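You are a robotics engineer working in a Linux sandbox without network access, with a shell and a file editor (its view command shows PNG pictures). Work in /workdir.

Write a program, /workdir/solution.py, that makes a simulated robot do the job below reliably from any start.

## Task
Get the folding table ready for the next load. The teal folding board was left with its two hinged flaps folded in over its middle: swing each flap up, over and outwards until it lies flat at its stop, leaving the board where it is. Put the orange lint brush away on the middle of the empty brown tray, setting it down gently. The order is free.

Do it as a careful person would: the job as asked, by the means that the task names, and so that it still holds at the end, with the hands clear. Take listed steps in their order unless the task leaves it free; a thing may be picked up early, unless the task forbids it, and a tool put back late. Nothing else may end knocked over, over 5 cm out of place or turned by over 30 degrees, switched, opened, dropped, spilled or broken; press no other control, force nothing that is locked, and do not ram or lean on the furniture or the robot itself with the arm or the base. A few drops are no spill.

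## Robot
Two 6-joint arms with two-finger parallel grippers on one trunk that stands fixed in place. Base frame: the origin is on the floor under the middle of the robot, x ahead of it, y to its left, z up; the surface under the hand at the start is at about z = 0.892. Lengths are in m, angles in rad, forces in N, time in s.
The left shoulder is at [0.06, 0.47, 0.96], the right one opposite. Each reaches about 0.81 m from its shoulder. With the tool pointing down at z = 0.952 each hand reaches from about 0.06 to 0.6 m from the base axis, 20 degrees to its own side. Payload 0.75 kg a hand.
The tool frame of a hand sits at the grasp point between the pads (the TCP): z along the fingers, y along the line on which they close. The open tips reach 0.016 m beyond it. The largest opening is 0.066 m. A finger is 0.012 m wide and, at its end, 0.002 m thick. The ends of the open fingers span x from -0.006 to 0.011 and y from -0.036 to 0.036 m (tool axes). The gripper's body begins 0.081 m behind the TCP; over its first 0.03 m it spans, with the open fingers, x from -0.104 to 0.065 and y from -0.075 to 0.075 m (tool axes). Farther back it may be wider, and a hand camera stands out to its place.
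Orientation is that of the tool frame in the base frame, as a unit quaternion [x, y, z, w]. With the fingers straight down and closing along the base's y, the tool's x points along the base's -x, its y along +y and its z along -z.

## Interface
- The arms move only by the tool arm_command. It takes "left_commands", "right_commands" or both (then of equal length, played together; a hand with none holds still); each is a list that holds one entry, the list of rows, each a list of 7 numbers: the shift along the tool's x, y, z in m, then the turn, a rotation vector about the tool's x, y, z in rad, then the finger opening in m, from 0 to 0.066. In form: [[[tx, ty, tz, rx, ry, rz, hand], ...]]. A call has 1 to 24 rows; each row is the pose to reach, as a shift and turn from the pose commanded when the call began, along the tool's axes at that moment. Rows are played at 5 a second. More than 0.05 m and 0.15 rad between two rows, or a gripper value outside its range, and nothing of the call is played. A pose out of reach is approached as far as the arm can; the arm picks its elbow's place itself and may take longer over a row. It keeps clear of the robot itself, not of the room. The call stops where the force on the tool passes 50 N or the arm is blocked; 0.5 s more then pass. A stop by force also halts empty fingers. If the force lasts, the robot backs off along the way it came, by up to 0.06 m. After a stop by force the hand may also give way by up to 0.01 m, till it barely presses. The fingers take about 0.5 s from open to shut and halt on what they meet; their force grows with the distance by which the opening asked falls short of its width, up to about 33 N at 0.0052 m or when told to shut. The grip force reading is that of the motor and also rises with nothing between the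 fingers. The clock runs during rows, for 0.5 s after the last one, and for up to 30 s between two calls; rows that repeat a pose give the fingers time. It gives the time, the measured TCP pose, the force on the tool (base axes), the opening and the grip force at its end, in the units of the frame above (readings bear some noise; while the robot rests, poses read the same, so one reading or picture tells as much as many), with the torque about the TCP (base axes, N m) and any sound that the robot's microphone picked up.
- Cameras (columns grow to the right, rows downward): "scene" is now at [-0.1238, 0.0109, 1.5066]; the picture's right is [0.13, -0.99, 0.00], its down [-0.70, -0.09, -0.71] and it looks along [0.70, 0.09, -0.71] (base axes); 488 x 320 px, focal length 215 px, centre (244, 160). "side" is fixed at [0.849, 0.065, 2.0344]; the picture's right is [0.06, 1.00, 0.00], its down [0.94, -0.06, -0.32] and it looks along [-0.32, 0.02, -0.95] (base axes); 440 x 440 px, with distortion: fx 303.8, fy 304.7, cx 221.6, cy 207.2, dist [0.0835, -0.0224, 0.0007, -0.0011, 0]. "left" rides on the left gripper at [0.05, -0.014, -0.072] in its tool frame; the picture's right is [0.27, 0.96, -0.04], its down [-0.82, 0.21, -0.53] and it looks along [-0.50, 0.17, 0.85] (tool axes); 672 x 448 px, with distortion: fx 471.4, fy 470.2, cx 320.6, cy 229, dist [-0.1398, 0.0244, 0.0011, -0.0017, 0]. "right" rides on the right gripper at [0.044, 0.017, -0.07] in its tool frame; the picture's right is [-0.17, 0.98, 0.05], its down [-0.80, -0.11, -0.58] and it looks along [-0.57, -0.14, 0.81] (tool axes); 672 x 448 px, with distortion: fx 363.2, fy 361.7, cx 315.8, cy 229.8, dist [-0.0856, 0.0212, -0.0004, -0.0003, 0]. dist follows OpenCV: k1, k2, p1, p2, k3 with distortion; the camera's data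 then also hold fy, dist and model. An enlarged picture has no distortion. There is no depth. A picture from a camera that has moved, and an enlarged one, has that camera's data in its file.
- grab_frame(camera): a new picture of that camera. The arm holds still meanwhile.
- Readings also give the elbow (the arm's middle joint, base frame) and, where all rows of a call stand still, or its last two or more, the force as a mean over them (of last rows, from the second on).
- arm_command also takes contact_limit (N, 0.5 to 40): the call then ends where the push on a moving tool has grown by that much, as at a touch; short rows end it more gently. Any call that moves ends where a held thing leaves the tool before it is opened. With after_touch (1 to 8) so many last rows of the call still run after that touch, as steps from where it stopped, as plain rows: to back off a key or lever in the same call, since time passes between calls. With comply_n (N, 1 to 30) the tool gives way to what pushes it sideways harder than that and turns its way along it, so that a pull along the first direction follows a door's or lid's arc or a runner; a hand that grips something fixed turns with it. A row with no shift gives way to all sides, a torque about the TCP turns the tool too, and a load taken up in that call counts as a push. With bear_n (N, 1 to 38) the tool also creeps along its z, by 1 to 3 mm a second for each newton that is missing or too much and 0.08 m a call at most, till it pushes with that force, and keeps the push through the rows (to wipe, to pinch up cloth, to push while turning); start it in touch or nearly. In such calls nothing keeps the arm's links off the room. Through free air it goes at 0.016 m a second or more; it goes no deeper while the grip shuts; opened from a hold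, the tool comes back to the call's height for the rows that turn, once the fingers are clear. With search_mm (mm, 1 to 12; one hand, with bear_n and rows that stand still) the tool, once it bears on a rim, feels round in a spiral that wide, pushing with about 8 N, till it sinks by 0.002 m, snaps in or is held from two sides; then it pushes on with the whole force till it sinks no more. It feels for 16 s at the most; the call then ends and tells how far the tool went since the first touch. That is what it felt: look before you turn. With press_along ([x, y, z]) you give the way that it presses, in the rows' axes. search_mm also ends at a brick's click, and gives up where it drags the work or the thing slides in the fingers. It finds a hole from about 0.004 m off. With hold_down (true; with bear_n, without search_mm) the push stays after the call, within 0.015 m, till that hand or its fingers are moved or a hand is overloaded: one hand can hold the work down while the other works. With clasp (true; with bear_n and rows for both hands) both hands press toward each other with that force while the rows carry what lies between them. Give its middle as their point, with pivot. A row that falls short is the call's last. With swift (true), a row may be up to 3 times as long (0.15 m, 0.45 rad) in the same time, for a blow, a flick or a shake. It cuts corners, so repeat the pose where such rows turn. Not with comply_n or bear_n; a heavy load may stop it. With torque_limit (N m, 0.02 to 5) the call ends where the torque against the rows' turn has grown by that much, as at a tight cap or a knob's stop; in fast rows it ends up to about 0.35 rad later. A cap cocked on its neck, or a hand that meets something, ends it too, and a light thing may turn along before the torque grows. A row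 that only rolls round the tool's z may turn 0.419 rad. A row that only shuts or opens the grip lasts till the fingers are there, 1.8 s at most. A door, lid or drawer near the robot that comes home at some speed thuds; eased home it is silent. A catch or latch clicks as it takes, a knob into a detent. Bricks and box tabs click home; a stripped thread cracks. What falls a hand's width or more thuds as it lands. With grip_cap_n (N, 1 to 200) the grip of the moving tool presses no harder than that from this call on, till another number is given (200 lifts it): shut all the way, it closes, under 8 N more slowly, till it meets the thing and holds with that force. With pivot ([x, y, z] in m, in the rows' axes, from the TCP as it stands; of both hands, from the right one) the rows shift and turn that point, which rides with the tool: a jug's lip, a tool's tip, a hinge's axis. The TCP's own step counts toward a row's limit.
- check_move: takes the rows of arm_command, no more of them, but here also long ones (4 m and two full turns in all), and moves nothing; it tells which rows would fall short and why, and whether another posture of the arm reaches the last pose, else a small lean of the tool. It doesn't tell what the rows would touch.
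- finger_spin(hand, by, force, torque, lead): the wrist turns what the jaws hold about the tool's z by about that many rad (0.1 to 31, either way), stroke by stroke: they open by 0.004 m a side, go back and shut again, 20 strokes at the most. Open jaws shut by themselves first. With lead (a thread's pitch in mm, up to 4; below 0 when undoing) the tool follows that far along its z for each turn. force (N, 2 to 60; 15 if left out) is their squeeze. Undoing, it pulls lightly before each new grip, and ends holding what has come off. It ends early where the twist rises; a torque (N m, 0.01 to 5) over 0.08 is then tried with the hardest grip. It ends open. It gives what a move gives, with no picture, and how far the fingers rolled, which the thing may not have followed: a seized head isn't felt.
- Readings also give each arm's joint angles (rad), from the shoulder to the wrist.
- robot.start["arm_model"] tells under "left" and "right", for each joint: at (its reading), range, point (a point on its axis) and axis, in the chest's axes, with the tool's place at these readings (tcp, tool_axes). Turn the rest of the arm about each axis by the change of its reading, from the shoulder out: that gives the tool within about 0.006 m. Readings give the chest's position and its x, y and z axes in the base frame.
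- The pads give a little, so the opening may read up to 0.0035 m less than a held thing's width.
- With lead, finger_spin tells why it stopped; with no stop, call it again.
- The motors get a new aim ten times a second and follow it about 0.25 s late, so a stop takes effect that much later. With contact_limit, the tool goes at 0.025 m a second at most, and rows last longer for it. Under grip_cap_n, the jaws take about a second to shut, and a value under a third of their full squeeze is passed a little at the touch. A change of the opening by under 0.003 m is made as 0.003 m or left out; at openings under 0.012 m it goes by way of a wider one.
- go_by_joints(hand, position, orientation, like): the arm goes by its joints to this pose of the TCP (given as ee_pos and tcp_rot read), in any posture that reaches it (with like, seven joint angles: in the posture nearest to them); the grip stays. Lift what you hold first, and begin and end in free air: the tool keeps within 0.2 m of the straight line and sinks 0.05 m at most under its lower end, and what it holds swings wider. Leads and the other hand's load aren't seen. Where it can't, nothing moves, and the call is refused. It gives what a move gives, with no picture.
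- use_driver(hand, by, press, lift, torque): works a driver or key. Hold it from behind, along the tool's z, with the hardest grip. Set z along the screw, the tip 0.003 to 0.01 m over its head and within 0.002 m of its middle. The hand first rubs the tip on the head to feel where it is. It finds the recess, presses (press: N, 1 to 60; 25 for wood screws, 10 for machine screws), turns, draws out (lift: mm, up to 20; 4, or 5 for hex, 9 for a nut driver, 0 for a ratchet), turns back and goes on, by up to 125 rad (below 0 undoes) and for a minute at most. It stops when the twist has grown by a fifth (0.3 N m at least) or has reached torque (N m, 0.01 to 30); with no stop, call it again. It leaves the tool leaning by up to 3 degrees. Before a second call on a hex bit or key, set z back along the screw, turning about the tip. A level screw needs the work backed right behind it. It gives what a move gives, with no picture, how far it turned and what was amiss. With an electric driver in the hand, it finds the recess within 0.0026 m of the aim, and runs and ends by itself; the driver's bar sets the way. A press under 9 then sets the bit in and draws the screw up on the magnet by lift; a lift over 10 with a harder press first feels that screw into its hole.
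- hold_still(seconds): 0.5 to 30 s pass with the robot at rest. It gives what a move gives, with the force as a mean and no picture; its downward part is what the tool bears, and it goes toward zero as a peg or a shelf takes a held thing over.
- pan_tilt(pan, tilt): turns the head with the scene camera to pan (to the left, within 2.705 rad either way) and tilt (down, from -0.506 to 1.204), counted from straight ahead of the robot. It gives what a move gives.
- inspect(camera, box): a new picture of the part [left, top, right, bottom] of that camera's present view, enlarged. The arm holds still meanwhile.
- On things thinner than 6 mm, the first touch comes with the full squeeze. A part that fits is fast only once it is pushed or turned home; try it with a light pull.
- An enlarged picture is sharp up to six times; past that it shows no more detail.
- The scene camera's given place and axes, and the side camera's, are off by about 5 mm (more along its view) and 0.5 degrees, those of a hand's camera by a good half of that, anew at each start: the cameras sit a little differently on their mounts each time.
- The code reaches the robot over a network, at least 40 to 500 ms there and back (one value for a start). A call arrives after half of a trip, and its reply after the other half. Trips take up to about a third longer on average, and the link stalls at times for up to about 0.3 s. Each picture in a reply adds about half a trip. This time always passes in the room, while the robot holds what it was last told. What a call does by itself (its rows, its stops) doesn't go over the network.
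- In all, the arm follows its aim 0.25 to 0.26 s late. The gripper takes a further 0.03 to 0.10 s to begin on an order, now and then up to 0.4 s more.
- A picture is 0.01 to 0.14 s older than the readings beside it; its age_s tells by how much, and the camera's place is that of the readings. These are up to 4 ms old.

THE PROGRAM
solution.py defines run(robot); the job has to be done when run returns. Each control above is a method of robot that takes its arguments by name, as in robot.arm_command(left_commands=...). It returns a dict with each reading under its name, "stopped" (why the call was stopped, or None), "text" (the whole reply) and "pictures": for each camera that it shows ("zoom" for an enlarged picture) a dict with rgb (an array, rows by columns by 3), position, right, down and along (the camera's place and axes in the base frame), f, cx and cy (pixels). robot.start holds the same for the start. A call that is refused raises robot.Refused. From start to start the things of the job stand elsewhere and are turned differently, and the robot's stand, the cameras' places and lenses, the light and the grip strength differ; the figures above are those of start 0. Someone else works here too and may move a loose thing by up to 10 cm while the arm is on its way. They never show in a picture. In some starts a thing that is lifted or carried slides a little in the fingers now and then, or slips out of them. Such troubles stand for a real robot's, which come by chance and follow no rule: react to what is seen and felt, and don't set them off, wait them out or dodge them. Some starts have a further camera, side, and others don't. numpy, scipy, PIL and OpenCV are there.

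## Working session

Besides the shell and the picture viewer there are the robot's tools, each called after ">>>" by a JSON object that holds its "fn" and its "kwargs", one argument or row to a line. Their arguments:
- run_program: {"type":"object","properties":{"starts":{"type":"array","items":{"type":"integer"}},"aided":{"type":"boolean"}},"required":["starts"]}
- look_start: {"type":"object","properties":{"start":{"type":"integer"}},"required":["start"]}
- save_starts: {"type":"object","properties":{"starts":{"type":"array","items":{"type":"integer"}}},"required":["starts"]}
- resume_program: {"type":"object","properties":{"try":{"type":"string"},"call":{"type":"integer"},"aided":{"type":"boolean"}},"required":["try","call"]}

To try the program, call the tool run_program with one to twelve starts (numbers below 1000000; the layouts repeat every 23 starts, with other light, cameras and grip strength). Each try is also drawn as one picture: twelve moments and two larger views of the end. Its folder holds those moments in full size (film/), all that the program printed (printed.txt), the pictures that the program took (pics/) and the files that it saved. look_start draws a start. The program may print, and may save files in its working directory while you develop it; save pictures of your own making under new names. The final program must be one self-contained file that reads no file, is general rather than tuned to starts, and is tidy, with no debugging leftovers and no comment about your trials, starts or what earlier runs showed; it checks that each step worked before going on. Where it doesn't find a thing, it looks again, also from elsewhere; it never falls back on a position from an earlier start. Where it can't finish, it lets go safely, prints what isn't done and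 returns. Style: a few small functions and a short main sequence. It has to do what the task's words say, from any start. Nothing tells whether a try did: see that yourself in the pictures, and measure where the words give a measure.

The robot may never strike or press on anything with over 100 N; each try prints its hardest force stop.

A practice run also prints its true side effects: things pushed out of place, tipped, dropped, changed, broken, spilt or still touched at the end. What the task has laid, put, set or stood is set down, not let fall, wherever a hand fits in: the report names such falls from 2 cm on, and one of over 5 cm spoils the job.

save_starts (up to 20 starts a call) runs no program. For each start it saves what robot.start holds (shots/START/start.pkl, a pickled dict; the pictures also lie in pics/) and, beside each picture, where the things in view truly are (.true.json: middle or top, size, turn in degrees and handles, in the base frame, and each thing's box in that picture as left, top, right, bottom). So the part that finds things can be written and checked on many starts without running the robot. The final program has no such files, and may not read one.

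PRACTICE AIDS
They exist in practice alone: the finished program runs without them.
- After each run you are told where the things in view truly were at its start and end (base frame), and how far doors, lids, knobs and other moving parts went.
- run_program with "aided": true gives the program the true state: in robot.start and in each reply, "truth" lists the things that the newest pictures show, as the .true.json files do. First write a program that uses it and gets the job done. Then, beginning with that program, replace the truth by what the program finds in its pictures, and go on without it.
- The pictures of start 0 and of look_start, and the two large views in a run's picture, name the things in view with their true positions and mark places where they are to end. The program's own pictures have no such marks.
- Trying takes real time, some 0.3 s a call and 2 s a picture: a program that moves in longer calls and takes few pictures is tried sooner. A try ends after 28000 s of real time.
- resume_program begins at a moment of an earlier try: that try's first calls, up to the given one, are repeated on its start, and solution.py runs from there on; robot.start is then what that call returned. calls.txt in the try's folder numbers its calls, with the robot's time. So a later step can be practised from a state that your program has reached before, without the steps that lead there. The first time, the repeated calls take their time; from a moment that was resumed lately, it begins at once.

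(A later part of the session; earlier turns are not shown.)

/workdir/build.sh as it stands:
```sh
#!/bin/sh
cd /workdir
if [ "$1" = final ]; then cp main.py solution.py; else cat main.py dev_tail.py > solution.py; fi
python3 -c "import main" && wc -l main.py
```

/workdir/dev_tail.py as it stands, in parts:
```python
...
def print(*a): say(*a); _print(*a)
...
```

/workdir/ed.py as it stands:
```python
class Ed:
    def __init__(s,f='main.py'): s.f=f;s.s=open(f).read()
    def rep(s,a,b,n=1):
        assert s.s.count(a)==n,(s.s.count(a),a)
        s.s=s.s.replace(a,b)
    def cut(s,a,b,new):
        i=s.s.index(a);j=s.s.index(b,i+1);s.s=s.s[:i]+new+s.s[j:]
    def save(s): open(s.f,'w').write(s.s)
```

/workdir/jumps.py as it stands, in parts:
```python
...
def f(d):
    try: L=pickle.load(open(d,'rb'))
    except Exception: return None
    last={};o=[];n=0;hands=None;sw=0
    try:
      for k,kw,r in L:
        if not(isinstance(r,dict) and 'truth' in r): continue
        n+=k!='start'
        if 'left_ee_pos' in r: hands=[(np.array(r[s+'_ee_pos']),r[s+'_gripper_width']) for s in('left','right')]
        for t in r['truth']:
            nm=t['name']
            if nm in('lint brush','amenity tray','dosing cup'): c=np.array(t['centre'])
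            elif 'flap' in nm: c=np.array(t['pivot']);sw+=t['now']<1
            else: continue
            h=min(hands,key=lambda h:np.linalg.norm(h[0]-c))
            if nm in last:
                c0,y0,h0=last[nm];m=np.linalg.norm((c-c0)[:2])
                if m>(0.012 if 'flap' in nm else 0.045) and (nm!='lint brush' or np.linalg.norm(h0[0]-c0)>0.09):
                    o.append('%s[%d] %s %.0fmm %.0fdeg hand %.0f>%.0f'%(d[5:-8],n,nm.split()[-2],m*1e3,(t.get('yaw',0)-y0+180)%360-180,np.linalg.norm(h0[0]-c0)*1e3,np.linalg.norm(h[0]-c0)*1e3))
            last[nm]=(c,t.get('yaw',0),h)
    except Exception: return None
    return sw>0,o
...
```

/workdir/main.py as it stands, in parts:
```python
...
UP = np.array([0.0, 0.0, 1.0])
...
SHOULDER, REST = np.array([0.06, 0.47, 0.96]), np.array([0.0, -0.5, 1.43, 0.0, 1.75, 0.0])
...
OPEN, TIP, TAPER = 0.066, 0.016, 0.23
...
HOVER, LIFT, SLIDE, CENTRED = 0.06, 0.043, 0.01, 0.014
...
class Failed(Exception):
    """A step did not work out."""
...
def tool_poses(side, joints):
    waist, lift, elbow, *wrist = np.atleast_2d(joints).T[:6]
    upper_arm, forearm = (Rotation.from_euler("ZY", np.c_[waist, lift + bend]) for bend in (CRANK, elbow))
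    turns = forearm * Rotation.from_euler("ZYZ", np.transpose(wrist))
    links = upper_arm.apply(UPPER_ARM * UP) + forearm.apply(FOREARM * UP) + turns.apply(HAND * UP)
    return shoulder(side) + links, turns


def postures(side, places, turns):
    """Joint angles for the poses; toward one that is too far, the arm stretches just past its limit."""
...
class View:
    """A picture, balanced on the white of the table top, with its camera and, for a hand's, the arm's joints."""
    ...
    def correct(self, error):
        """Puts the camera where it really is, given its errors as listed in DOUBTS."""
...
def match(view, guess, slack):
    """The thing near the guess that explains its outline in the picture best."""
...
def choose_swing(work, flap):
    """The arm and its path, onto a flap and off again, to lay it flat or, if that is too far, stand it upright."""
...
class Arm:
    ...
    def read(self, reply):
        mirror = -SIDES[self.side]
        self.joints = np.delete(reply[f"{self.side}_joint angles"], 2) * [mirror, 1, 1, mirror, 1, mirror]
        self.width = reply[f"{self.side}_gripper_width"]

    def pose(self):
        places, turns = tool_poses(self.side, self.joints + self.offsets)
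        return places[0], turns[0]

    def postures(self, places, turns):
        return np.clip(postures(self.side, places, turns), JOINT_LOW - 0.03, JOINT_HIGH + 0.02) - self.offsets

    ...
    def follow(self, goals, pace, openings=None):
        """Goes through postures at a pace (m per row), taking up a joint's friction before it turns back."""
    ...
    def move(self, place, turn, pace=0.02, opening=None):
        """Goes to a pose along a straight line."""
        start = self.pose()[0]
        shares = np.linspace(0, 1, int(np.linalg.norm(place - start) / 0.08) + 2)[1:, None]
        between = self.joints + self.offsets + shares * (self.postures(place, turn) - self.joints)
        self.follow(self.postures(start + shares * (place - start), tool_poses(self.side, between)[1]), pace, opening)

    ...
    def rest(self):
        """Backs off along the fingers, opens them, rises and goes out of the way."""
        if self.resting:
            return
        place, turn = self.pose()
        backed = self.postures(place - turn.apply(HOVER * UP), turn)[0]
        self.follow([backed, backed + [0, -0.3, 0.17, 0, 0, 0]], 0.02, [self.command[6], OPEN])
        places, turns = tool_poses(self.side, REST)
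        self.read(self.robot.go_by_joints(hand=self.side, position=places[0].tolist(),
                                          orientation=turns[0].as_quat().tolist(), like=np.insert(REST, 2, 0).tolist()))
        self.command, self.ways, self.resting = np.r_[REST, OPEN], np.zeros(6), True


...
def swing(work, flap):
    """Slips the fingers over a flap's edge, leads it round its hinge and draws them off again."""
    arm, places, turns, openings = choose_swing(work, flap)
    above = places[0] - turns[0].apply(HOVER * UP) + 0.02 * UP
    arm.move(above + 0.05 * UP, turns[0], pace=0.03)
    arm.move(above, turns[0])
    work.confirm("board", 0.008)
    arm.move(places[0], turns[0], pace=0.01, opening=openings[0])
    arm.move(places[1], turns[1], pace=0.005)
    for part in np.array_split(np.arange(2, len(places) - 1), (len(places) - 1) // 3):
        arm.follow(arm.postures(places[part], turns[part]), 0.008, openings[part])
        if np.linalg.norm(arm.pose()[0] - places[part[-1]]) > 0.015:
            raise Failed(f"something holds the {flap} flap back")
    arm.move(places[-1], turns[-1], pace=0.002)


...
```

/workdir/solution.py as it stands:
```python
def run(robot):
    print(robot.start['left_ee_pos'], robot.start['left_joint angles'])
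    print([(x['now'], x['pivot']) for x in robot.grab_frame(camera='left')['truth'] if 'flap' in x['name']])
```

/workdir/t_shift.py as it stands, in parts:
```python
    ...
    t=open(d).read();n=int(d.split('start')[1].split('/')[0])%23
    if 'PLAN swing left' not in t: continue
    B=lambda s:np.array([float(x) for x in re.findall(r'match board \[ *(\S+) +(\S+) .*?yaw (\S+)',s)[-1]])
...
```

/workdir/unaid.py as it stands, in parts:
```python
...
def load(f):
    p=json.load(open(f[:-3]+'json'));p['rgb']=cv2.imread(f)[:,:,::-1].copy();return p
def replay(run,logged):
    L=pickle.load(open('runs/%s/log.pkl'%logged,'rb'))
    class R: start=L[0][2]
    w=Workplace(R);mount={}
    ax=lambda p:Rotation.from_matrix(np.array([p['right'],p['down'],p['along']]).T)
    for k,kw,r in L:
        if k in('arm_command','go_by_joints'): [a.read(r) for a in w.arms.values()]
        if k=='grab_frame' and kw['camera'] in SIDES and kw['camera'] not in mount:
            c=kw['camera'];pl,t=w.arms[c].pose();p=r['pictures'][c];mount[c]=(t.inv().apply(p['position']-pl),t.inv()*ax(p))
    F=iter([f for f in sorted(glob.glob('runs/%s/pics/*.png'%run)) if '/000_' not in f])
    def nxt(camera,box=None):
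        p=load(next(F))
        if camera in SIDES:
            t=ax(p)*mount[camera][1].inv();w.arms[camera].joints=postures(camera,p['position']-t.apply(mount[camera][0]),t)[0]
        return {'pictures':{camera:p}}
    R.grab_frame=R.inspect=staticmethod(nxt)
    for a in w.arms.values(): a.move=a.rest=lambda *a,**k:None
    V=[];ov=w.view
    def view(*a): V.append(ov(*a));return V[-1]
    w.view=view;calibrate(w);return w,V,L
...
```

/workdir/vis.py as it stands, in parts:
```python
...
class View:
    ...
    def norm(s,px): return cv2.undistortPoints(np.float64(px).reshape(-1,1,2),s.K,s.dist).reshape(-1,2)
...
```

```bash
cd /workdir && ./build.sh && python3 - <<'E'
from unaid import *
w,V,L=replay('041_start834820','042_start834820')
w.overview=View('scene',load('runs/041_start834820/pics/108_scene.png'),w.whites['scene'],None).correct(w.errors['scene'])
w.known['board']=match(View('scene',load('runs/041_start834820/pics/109_zoom.png'),w.whites['scene'],None).correct(w.errors['scene']),w.known['board'],0.015)
arm,places,turns,_=choose_swing(w,'right')
arm.read({'left_joint angles':[0.234, 0.604, 0.0, 1.426, 0.946, 1.056, -0.225],'left_gripper_width':0})
print('read minus planned before going on, mm',(arm.pose()[0]-places[0])*1e3)
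# what a reset of the idle arm's command to its measured rest pose would add there
r=[r for k,kw,r in L if k=='go_by_joints'][3];(p0,),t0=tool_poses('left',REST);t=Rotation.from_quat(r['left_tcp_rot'])*t0[0].inv()
print('predicted by a reset',(r['left_ee_pos']+t.apply(places[0]-p0)-places[0])*1e3)
import re
E=[]
for d in sorted(glob.glob('runs/0[234]*/dev.txt')):
    for s in open(d).read().split('PLAN swing')[1:]:
        e=re.findall(r'err \[([^]]*)\]',s)
        if len(e)>4:E.append([float(x) for x in e[2].split()])
E=np.array(E);print(len(E),np.percentile(E,[0,5,50,95,100],axis=0).T,np.sort(np.linalg.norm(E,axis=1))[-6:])
E
```

```text
948 main.py
read minus planned before going on, mm [ -1.2   3.2 -10.6]
predicted by a reset [ -4.3  -2.  -13.4]
167 [[-2.1 -1.4 -0.3  0.8  2.6]
 [-2.4 -1.3 -0.1  1.4  2.5]
 [-4.9 -4.5 -0.6  1.3  2.9]] [4.8 5.  5.1 5.2 5.2 5.2]
```

```bash
cd /workdir && python3 - <<'E'
from ed import Ed
e=Ed('main.py')
e.rep('''        """Backs off along the fingers, opens them, rises and goes out of the way."""
        if self.resting:
            return
        place, turn = self.pose()
        backed = self.postures(place - turn.apply(HOVER * UP), turn)[0]
        self.follow([backed, backed + [0, -0.3, 0.17, 0, 0, 0]], 0.02, [self.command[6], OPEN])
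''','''        """Backs off along the fingers, opens them, rises and goes out of the way."""
        if not self.resting:
            place, turn = self.pose()
            backed = self.postures(place - turn.apply(HOVER * UP), turn)[0]
            self.follow([backed, backed + [0, -0.3, 0.17, 0, 0, 0]], 0.02, [self.command[6], OPEN])
        # A resting arm is sent there anew as well, because a stop of either arm changes the commanded poses.
''')
e.rep('''    arm.move(places[1], turns[1], pace=0.005)
''','''    if np.linalg.norm(arm.pose()[0] - places[0]) > 0.01:
        raise Failed(f"the fingers are not in line with the {flap} flap")
    arm.move(places[1], turns[1], pace=0.005)
''')
e.save()
E
./build.sh
cat > stop_tail.py <<'E'


_mr = make_room; DONE = []
def make_room(work):
    if not DONE:
        DONE.append(1); a = work.arms['right']
        r = work.robot.arm_command(right_commands=[[[0, 0, 0.02 * k, 0, 0, 0, OPEN] for k in (1, 2, 3, 2, 1, 0)]], contact_limit=0.5); a.read(r); a.command[:6] = a.joints
        raise Failed('test stop')
    return _mr(work)
E
cat stop_tail.py >> solution.py
```

```text
950 main.py
```

>>> {"fn": "run_program", "kwargs": {
  "starts": [834820,102],
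  "aided": true
}}

```text
start 834820: the program ran to its end; ended at 311 s after 142 calls; force stops 0; side effects: none; picture: runs/046_start834820/film.png
truly, at the start (base frame, m): folding board right flap middle [0.765, 0.163, 0.871], turned to 140.8 degrees (shut 0.0, open 160.0); folding board left flap middle [0.76, 0.222, 0.856], turned to 160.0 degrees (shut 0.0, open 160.0); lint brush middle [0.408, 0.037, 0.837], turned -159.0 degrees; amenity tray middle [0.369, -0.138, 0.827], turned -80.0 degrees; sock pair middle [0.385, 0.323, 0.829]; sock pair middle [0.378, 0.463, 0.829]; room key card middle [0.615, -0.123, 0.821], turned -57.0 degrees; room key card middle [0.553, -0.253, 0.821], turned -20.0 degrees
truly, at the end (base frame, m): folding board right flap middle [0.78, 0.06, 0.824], turned to -0.0 degrees (shut 0.0, open 160.0); folding board left flap middle [0.752, 0.321, 0.824], turned to -0.0 degrees (shut 0.0, open 160.0); lint brush middle [0.371, -0.134, 0.84], turned 100.0 degrees; amenity tray middle [0.369, -0.138, 0.827], turned -80.0 degrees; sock pair middle [0.378, 0.463, 0.829]; sock pair middle [0.379, 0.321, 0.829]
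truly, parts that move: folding board right flap turns from 0 (shut) to 160 (open) degrees: 140.8 at the start, -0 to 140.8 on the way, -0 at the end; folding board left flap turns from 0 (shut) to 160 (open) degrees: 160 at the start, -0 to 160 on the way, -0 at the end
Trouble: the brush slipped out of the fingers.
   [45] t=95.2 go_by_joints ['stopped (right hand): the held thing left the tool; the commanded pose is now the measured one']
   [85] t=167.8 arm_command ["stopped in row 1 (right hand): the force on the tool changed by as much as was asked; the commanded pose now lies on the row's line, as far along as the tool got"]
Trouble: test stop.
   [107] t=222.2 arm_command ['heard: thud']

start 102: the program ran to its end; ended at 292 s after 149 calls; force stops 0; side effects: none; picture: runs/046_start102/film.png
truly, at the start (base frame, m): folding board right flap middle [0.822, 0.11, 0.865], turned to 140.8 degrees (shut 0.0, open 160.0); folding board left flap middle [0.822, 0.175, 0.848], turned to 160.0 degrees (shut 0.0, open 160.0); lint brush middle [0.423, 0.088, 0.826], turned 39.0 degrees; amenity tray middle [0.466, -0.192, 0.815], turned 10.0 degrees; sock pair middle [0.457, 0.3, 0.817]; sock pair middle [0.46, 0.439, 0.817]; room key card middle [0.644, -0.167, 0.809], turned -100.0 degrees; room key card middle [0.65, -0.267, 0.809], turned -107.0 degrees; dosing cup middle [0.729, -0.051, 0.842], turned 145.0 degrees
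truly, at the end (base frame, m): folding board right flap middle [0.829, 0.001, 0.812], turned to -0.0 degrees (shut 0.0, open 160.0); folding board left flap middle [0.824, 0.291, 0.812], turned to -0.0 degrees (shut 0.0, open 160.0); lint brush middle [0.47, -0.191, 0.83], turned 1.0 degrees; amenity tray middle [0.466, -0.192, 0.815], turned 10.0 degrees
truly, parts that move: folding board right flap turns from 0 (shut) to 160 (open) degrees: 140.8 at the start, -0 to 140.8 on the way, -0 at the end; folding board left flap turns from 0 (shut) to 160 (open) degrees: 160 at the start, -0 to 160 on the way, -0 at the end
Trouble: the brush is no longer where it was.
   [79] t=130.6 arm_command ["stopped in row 1 (right hand): the force on the tool changed by as much as was asked; the commanded pose now lies on the row's line, as far along as the tool got"]
Trouble: test stop.
Trouble: the cup cannot be slid farther aside.
   [115] t=219.7 arm_command ['heard: thud']
```

```bash
cd /workdir && cat build.sh && sed -n 1,330p main.py
```

```text
#!/bin/sh
cd /workdir
if [ "$1" = final ]; then cp main.py solution.py; else cat main.py dev_tail.py > solution.py; fi
python3 -c "import main" && wc -l main.py
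"""Puts the lint brush on the middle of the tray and opens both flaps of the folding board.

Things are found by fitting their shapes to coloured outlines in the pictures. The board, seen by the
head and by both hands, gives the table's height and the errors of the joints and cameras. A flap is
led over between the half-open fingers and slides off the lower finger onto the table. A cup that
stands where a flap has to lie is first slid aside by the little that it takes.
"""
import itertools
from dataclasses import dataclass, replace

import cv2
import numpy as np
from scipy.optimize import least_squares
from scipy.spatial import ConvexHull
from scipy.spatial.distance import cdist
from scipy.spatial.transform import Rotation

UP = np.array([0.0, 0.0, 1.0])
SIDES = {"left": 1, "right": -1}

# The arm (m, rad). Joints: waist, shoulder, elbow, forearm roll, wrist bend, tool roll.
SHOULDER, REST = np.array([0.06, 0.47, 0.96]), np.array([0.0, -0.5, 1.43, 0.0, 1.75, 0.0])
UPPER_ARM, FOREARM, HAND, CRANK = 0.3059, 0.3, 0.1998, 0.196
JOINT_LOW, JOINT_HIGH = np.array([[-2.0, -1.7, 0.4, -2.6, 0.2, -2.9], [2.0, 1.21, 2.9, 2.6, 2.1, 2.9]])
# Likely errors: of each camera's place, then of the head camera's direction or of the arm's joint readings.
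ARM_DOUBT = [0.0, 0.0, 0.0, 0.01, 0.006, 0.005, 0.035, 0.035, 0.045]
DOUBTS = {"scene": [0.005, 0.005, 0.008, 0.01, 0.01, 0.01], "left": ARM_DOUBT, "right": ARM_DOUBT}

# The gripper, in tool axes (m).
OPEN, TIP, TAPER = 0.066, 0.016, 0.23
FINGER = np.array([[x, y, TIP] for x in (-0.003, 0.0067) for y in (0.033, 0.035)]
                  + [[x, y, -0.03] for x in (-0.0175, 0.0165) for y in (0.0365, 0.0536)])
BODY = np.array([[x, y, z] for x in (-0.022, 0.022) for y in np.linspace(-0.075, 0.075, 7) for z in (-0.081, -0.11)]
                + [[x, y, z] for x, z in ((-0.104, -0.081), (-0.06, -0.081), (-0.11, -0.13), (0.065, -0.06),
                                          (0.065, -0.11), (-0.04, -0.2), (0.04, -0.2)) for y in (-0.035, 0, 0.035)])

# The board, in units of the distance between its hinges.
BOARD_LENGTH, HINGE_HEIGHT, FLAP_WIDTH, FLAP_OFFSET, PLATE = 3.04, 0.067, 0.729, 0.044, 0.02
BOARD_MIDDLE = np.array([BOARD_LENGTH / 2, 0.0, 0.0])
# Flap angles (rad) count from flat and open; at BALANCED a flap's weight is over its hinge.
FLAT, NEARLY_FLAT, BALANCED, LEANING_IN, FOLDED = np.radians([4.0, 32.0, 97.0, 111.0, 160.0])

# The brush and the tray, in units of their lengths.
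BRUSH_WIDTH, BRISTLES, GRIP_HEIGHT, BRUSH_HEIGHT = 0.367, 0.11, 0.205, 0.3
TRAY_WIDTH, TRAY_FLOOR, TRAY_HEIGHT = 0.65, 0.02, 0.07
# The height (m) at which the fingers clear the other things that lie about near the board.
LITTER = 0.02

# Handling (m): the way in along the fingers, a carry's height, a slide in the grip, the brush's leeway on the tray.
HOVER, LIFT, SLIDE, CENTRED = 0.06, 0.043, 0.01, 0.014
# The room that the fingers leave a flap while leading it, and while going on.
PLAY, WIDE_PLAY = 0.014, 0.026
# Where the finger that bears a flap has its tip, from the near outer corner: along the board and toward the hinge.
GOING_ON, LIFTING, UPRIGHT = np.array([(0.017, 0.018), (0.029, 0.026), (0.027, 0.013)])
LANDINGS = np.array([(0.013, 0.024), (0.035, 0.013), (0.013, 0.052), (0.065, 0.013)])
# How far a cup may be slid, and how far its rim may stand over a flap's place: freely, and to be eased off by the flap.
NUDGE, OVERHANG, GRAZE = 0.039, 0.009, 0.019
IMPOSSIBLE = 1000.0


class Failed(Exception):
    """A step did not work out."""


# ---------------------------------------------------------------- shapes

def heading(yaw):
    return np.array([np.cos(yaw), np.sin(yaw), 0.0])


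def grid(*values):
    return np.array(list(itertools.product(*values)), float)


def rounded_box(width, bottom, top, radius):
    signs = grid(*[(-1, 1)] * 3)
    core = signs * (np.array([1, width, top - bottom]) / 2 - radius) + UP * (top + bottom) / 2
    bulge = grid(*[(0, 1)] * 3)[1:]
    bulge *= radius / np.linalg.norm(bulge, axis=1, keepdims=True)
    return (core[:, None] + signs[:, None] * bulge).reshape(-1, 3)


def board_shape(board):
    plate = grid((0, BOARD_LENGTH), (0.026, FLAP_WIDTH), (-PLATE / 2, PLATE / 2)) - FLAP_OFFSET * UP
    flaps = [(Rotation.from_rotvec([angle, 0, 0]).apply(plate) + [0, 0.5, HINGE_HEIGHT]) * [1, sign, 1]
             for sign, angle in ((1, board.left), (-1, board.right))]
    return [grid((0, BOARD_LENGTH), (-0.473, 0.473), (0.004, 0.037))] + flaps


SHAPES = {"board": board_shape,
          "brush": lambda brush: [rounded_box(BRUSH_WIDTH, BRISTLES + brush.shade, BRUSH_HEIGHT, 0.06)],
          "tray": lambda _: [rounded_box(TRAY_WIDTH, 0.0, TRAY_HEIGHT, 0.02)],
          "cup": lambda _: [np.array([(0.5 + 0.1 * z) * heading(yaw) + z * UP
                                      for yaw, z in grid(np.arange(0, 6.2, 0.2), (0, 1.4))])]}
USUAL_SIZE = {"board": 0.165, "brush": 0.12, "tray": 0.2}
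FOOTPRINT = {"board": 4.5, "brush": 0.5, "tray": 0.68}


@dataclass(frozen=True)
class Thing:
    """A thing on the table. Its place is under its middle; the board's is under its near end."""
    name: str
    place: np.ndarray
    yaw: float
    size: float
    left: float = FOLDED  # the board's flaps
    right: float = FOLDED - 0.33
    shade: float = 0.0  # how far up from its bristles the brush is too dark to look orange
    pitch: float = 0.0  # of a brush with one end up on something

    @property
    def turn(self):
        return Rotation.from_euler("ZY", [self.yaw, self.pitch])

    def changed(self, by):
        form = by[3:] + [self.yaw, self.size, self.left, self.right, self.shade]
        return Thing(self.name, self.place + by[:3], *form, self.pitch)

    def at_height(self, height, eye):
        """The thing that looks the same from the eye but stands at that height."""
        scale = (height - eye[2]) / (self.place[2] - eye[2])
        return replace(self, place=eye + scale * (self.place - eye), size=scale * self.size)

    def placed(self, points):
        return self.place + self.size * (self.turn.apply(points) + abs(self.pitch) / 2 * UP)

    def parts(self):
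        """Corner points of each convex part, in the base frame."""
        return [self.placed(part) for part in SHAPES[self.name](self)]

    def apart(self, other):
        return np.linalg.norm((self.place - other.place)[:2])


def shoulder(side):
    return SHOULDER * [1, SIDES[side], 1]


def tool_poses(side, joints):
    waist, lift, elbow, *wrist = np.atleast_2d(joints).T[:6]
    upper_arm, forearm = (Rotation.from_euler("ZY", np.c_[waist, lift + bend]) for bend in (CRANK, elbow))
    turns = forearm * Rotation.from_euler("ZYZ", np.transpose(wrist))
    links = upper_arm.apply(UPPER_ARM * UP) + forearm.apply(FOREARM * UP) + turns.apply(HAND * UP)
    return shoulder(side) + links, turns


def postures(side, places, turns):
    """Joint angles for the poses; toward one that is too far, the arm stretches just past its limit."""
    x, y, z = np.atleast_2d(places - turns.apply(HAND * UP) - shoulder(side)).T
    stretch = (x * x + y * y + z * z - UPPER_ARM ** 2 - FOREARM ** 2) / (2 * UPPER_ARM * FOREARM)
    waist, bend = np.arctan2(y, x), np.maximum(np.arccos(stretch.clip(-1, 1)), JOINT_LOW[2] - CRANK - 0.03)
    lean = np.arctan2(np.hypot(x, y), z) - np.arctan2(FOREARM * np.sin(bend), UPPER_ARM + FOREARM * np.cos(bend))
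    wrist = Rotation.from_euler("ZY", np.c_[waist, lean + bend]).inv() * turns
    return np.c_[waist, lean - CRANK, bend + CRANK, wrist.as_euler("ZYZ")]


# ---------------------------------------------------------------- seeing

def white_of(picture):
    paleness = picture["rgb"].min(axis=2)
    return np.median(picture["rgb"][paleness >= np.percentile(paleness, 85)], axis=0)


class View:
    """A picture, balanced on the white of the table top, with its camera and, for a hand's, the arm's joints."""

    def __init__(self, camera, picture, white, joints):
        self.camera, self.joints, self.focal = camera, joints, picture["f"]
        self.given = np.array(picture["position"]), np.array([picture["right"], picture["down"], picture["along"]]).T
        self.place, self.axes = self.given
        self.lens = np.array([[self.focal, 0, picture["cx"] - 0.5],
                              [0, picture.get("fy", self.focal), picture["cy"] - 0.5], [0, 0, 1]])
        self.distortion = np.array(picture.get("dist", np.zeros(5)), float)
        self.image = cv2.GaussianBlur(np.float32(picture["rgb"] / white), (0, 0), 0.8)
        hue, saturation, value = cv2.split(cv2.cvtColor(self.image, cv2.COLOR_RGB2HSV))
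        red, _, blue = cv2.split(self.image)
        # Overexposure shows on the black fingers; it turns orange toward yellow and makes teal pale.
        glare = max(np.percentile(value, 10) / 0.165, 1) if camera in SIDES else 1
        warm = (abs(hue - 29 * glare) < 20) & (saturation > 0.2) & (value > 0.22)
        vivid = value * (1 + saturation) > 1.19
        teal = (abs(hue - 186) < 24) & (glare * saturation > 0.32 - 0.1 * value) & (value > 0.15)
        near_teal = cv2.dilate(np.uint8(teal), np.ones((3, 3), np.uint8)) > 0
        self.masks = {"board": teal, "brush": warm & vivid, "tray": warm & ~vivid & (value < 0.85),
                      "cup": (abs(red - 0.7) < 0.18) & (abs(blue - 1.12 * red) < 0.1 * red),
                      "robot": (value < 0.36 * glare) & (value * saturation < 0.11 * glare),
                      "litter": (self.image.min(axis=2) < 0.7) & ~near_teal}

    def correct(self, error):
        """Puts the camera where it really is, given its errors as listed in DOUBTS."""
        place, axes = self.given
        if self.camera == "scene":
            self.place, turn = place + axes @ error[:3], Rotation.from_rotvec(axes @ error[3:])
        else:
            (read, real), turns = tool_poses(self.camera, [self.joints, self.joints + error[3:]])
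            turn = turns[1] * turns[0].inv()
            self.place = real + turn.apply(place - read) + turns[1].apply(error[:3])
        self.axes = turn.as_matrix() @ axes
        return self

    def pixels(self, points):
        local = (points - self.place) @ self.axes @ self.lens.T
        return local[..., :2] / local[..., 2:]

    def rays(self, pixels):
        """Image-plane coordinates of pixels, free of the lens."""
        return cv2.undistortPoints(np.float64(pixels).reshape(-1, 1, 2), self.lens, self.distortion)[:, 0]

    def on_plane(self, pixels, height):
        ways = np.c_[self.rays(pixels), np.ones(len(pixels))] @ self.axes.T
        return self.place + ways * (height - self.place[2]) / np.minimum(ways[:, 2:], -0.05)

    def frame_around(self, thing):
        pixels = self.pixels(np.vstack(thing.parts()))
        corners = np.clip([pixels.min(axis=0) - 12, pixels.max(axis=0) + 12], 0, self.image.shape[1::-1])
        return corners.astype(int).ravel().tolist()

    def litter(self, points):
        """For rows of points: 0 where the picture shows bare table or the board, else 1."""
        pixels = np.float32(self.pixels(points))
        return cv2.remap(np.float32(self.masks["litter"]), pixels, None, cv2.INTER_LINEAR, borderValue=1)

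    def blobs(self, name):
        mask = cv2.morphologyEx(np.uint8(self.masks[name]), cv2.MORPH_OPEN, np.ones((3, 3), np.uint8))
        contours = cv2.findContours(mask, cv2.RETR_EXTERNAL, cv2.CHAIN_APPROX_NONE)[0]
        return [contour[:, 0] for contour in contours if len(contour) >= 20]

    def outline(self, name, blobs, most=400):
        """Rays through the blobs' edges, leaving out where something hides the thing or the picture ends."""
        if not blobs:
            raise Failed(f"the {name} is not where it was expected")
        pixels = np.vstack(blobs)
        along = np.vstack([np.roll(blob, -3, 0) - np.roll(blob, 3, 0) for blob in blobs])
        outward = along[:, ::-1] * [-1, 1] / (np.linalg.norm(along, axis=1, keepdims=True) + 1e-9)

        def sample(layer, offsets, beyond):
            at = np.float32(pixels[:, None] + outward[:, None] * np.array(offsets)[:, None])
            return cv2.remap(np.float32(layer), at, None, cv2.INTER_LINEAR, borderValue=beyond)

        free = sample(self.masks["robot"] | self.masks["brush"] | self.masks[name], [3, 4, 5], 1).max(axis=1) < 0.5
        colours = sample(self.image, np.linspace(-2, 3, 11), 0)
        contrast = np.einsum("nkc,nc->nk", colours - colours[:, -1:], colours[:, 0] - colours[:, -1])
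        inside = np.clip(contrast / (contrast[:, :1] + 1e-9), 0, 1).sum(axis=1, keepdims=True)
        edge = (pixels + outward * (inside / 2 - 2.25))[free]
        if len(edge) < 15:
            raise Failed(f"the {name} is hidden")
        return self.rays(edge[::1 + len(edge) // most])

    def misses(self, parts, rays):
        """By how many pixels each ray passes outside the parts' silhouette."""
        distances = []
        for part in parts:
            local = (part - self.place) @ self.axes
            flat = local[:, :2] / np.maximum(local[:, 2:], 0.005)
            hull = flat[cv2.convexHull(np.float32(flat), returnPoints=False)[:, 0]]
            edges = np.roll(hull, -1, 0) - hull
            normals = edges[:, ::-1] * [1, -1] / (np.linalg.norm(edges, axis=1, keepdims=True) + 1e-12)
            distances.append((rays @ normals.T - (hull * normals).sum(axis=1)).max(axis=1))
        return self.focal * np.min(distances, axis=0)


def fit(misses, spread):
    """The change, likely within spread, that best removes the misses; its cost; the share that then fits."""
    spread = np.array(spread, float)
    basis = np.diag(spread)[:, spread > 0]

    def residuals(x, tolerance):
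        miss = misses(basis @ x) / tolerance
        return np.r_[np.sign(miss) * np.sqrt(0.4 * np.log1p(miss ** 2)), x]

    x = np.zeros(basis.shape[1])
    for tolerance in (20, 6, 2):
        result = least_squares(residuals, x, args=(tolerance,), max_nfev=25, ftol=1e-4)
        x = result.x
    return basis @ x, result.cost, np.mean(abs(misses(basis @ x)) < 3)


def detect(view, name, table):
    """Rough guesses at a thing: whole patches of its colour and size with table around them, the likeliest first."""
    size, found = USUAL_SIZE[name], []
    for blob in view.blobs(name):
        edge = view.on_plane(blob, table + 0.02)
        patch, around = np.float32(edge[:, :2]), edge + 0.35 * (edge - edge.mean(axis=0))
        oddness = abs(np.log(1e-6 + cv2.contourArea(cv2.convexHull(patch)) / (FOOTPRINT[name] * size ** 2)))
        littered = (name != "brush") * view.litter(around[None]).mean()
        whole = np.all((0 < blob) & (blob + 1 < view.image.shape[1::-1]))
        at_hand = 0.1 < patch[:, 0].min() < 0.75 and abs(patch[:, 1]).min() < 1.1
        if whole and at_hand and oddness < 0.95 and littered < 0.75:
            middle, (length, width), degrees = cv2.minAreaRect(patch)
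            yaw = (np.radians(degrees) + (length > width) * np.pi / 2) % np.pi - np.pi / 2
            place = np.array([*middle, table]) - (name == "board") * heading(yaw) * max(length, width) / 2
            found.append((oddness + littered, Thing(name, place, yaw, size)))
    return [thing for _, thing in sorted(found, key=lambda entry: entry[0])]


def detect_cups(view, table):
    """The small clear cups in a picture, each placed by the near half of its foot."""
    for blob in view.blobs("cup"):
        patch = np.float32(view.on_plane(blob, table)[:, :2])
        ranges = np.linalg.norm(patch - view.place[:2], axis=1)
        middle, radius = cv2.minEnclosingCircle(patch[ranges < ranges.min() + 0.023])
        if 0.019 < radius < 0.031 and cv2.contourArea(patch) > 0.0025:
            yield Thing("cup", np.array([*middle, table]), 0, 2 * radius)


def outline_near(view, thing, slack):
    """The outline of the larger patches of the thing's colour that lie mostly within the slack (m) around it."""
    slack *= view.focal / np.linalg.norm(thing.place - view.place)
    blobs = [blob for blob in view.blobs(thing.name) if np.median(view.misses(thing.parts(), view.rays(blob))) < slack]
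    return view.outline(thing.name, [blob for blob in blobs if len(blob) > 0.25 * max(map(len, blobs))])


def match(view, guess, slack):
    """The thing near the guess that explains its outline in the picture best."""
    rays, spread = outline_near(view, guess, slack), [0.05, 0.05, 0, 0.3, 0.01]
    if guess.name == "board":
        guesses = [guess] + [replace(guess, left=left, right=right) for left, right in grid(*[(0, BALANCED, 2.6)] * 2)]
        spread += [0.1, 0.1, 0]
    else:
        pitches = np.linspace(-0.2, 0.2, 5) if guess.name == "brush" else [0]
        guesses = [replace(guess, place=guess.place + shift * guess.size * heading(guess.yaw), pitch=pitch)
                   for shift, pitch in grid((0, -0.3, 0.3), pitches)]
        spread += [0, 0, 0.03]
    fits = []
    for start in guesses:
        change, cost, share = fit(lambda by: view.misses(start.changed(by).parts(), rays), spread)
        unlikeliness = (cost + 3) * (2 if start.pitch else 1) + 60 * np.linalg.norm(change[:2])
        fits.append((unlikeliness, share, start.changed(change)))
    _, share, thing = min(fits, key=lambda entry: entry[0])
    if share < 0.6 or not 0.78 < thing.size / USUAL_SIZE[thing.name] < 1.25:
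        raise Failed(f"nothing in view has the shape of the {guess.name}")
```

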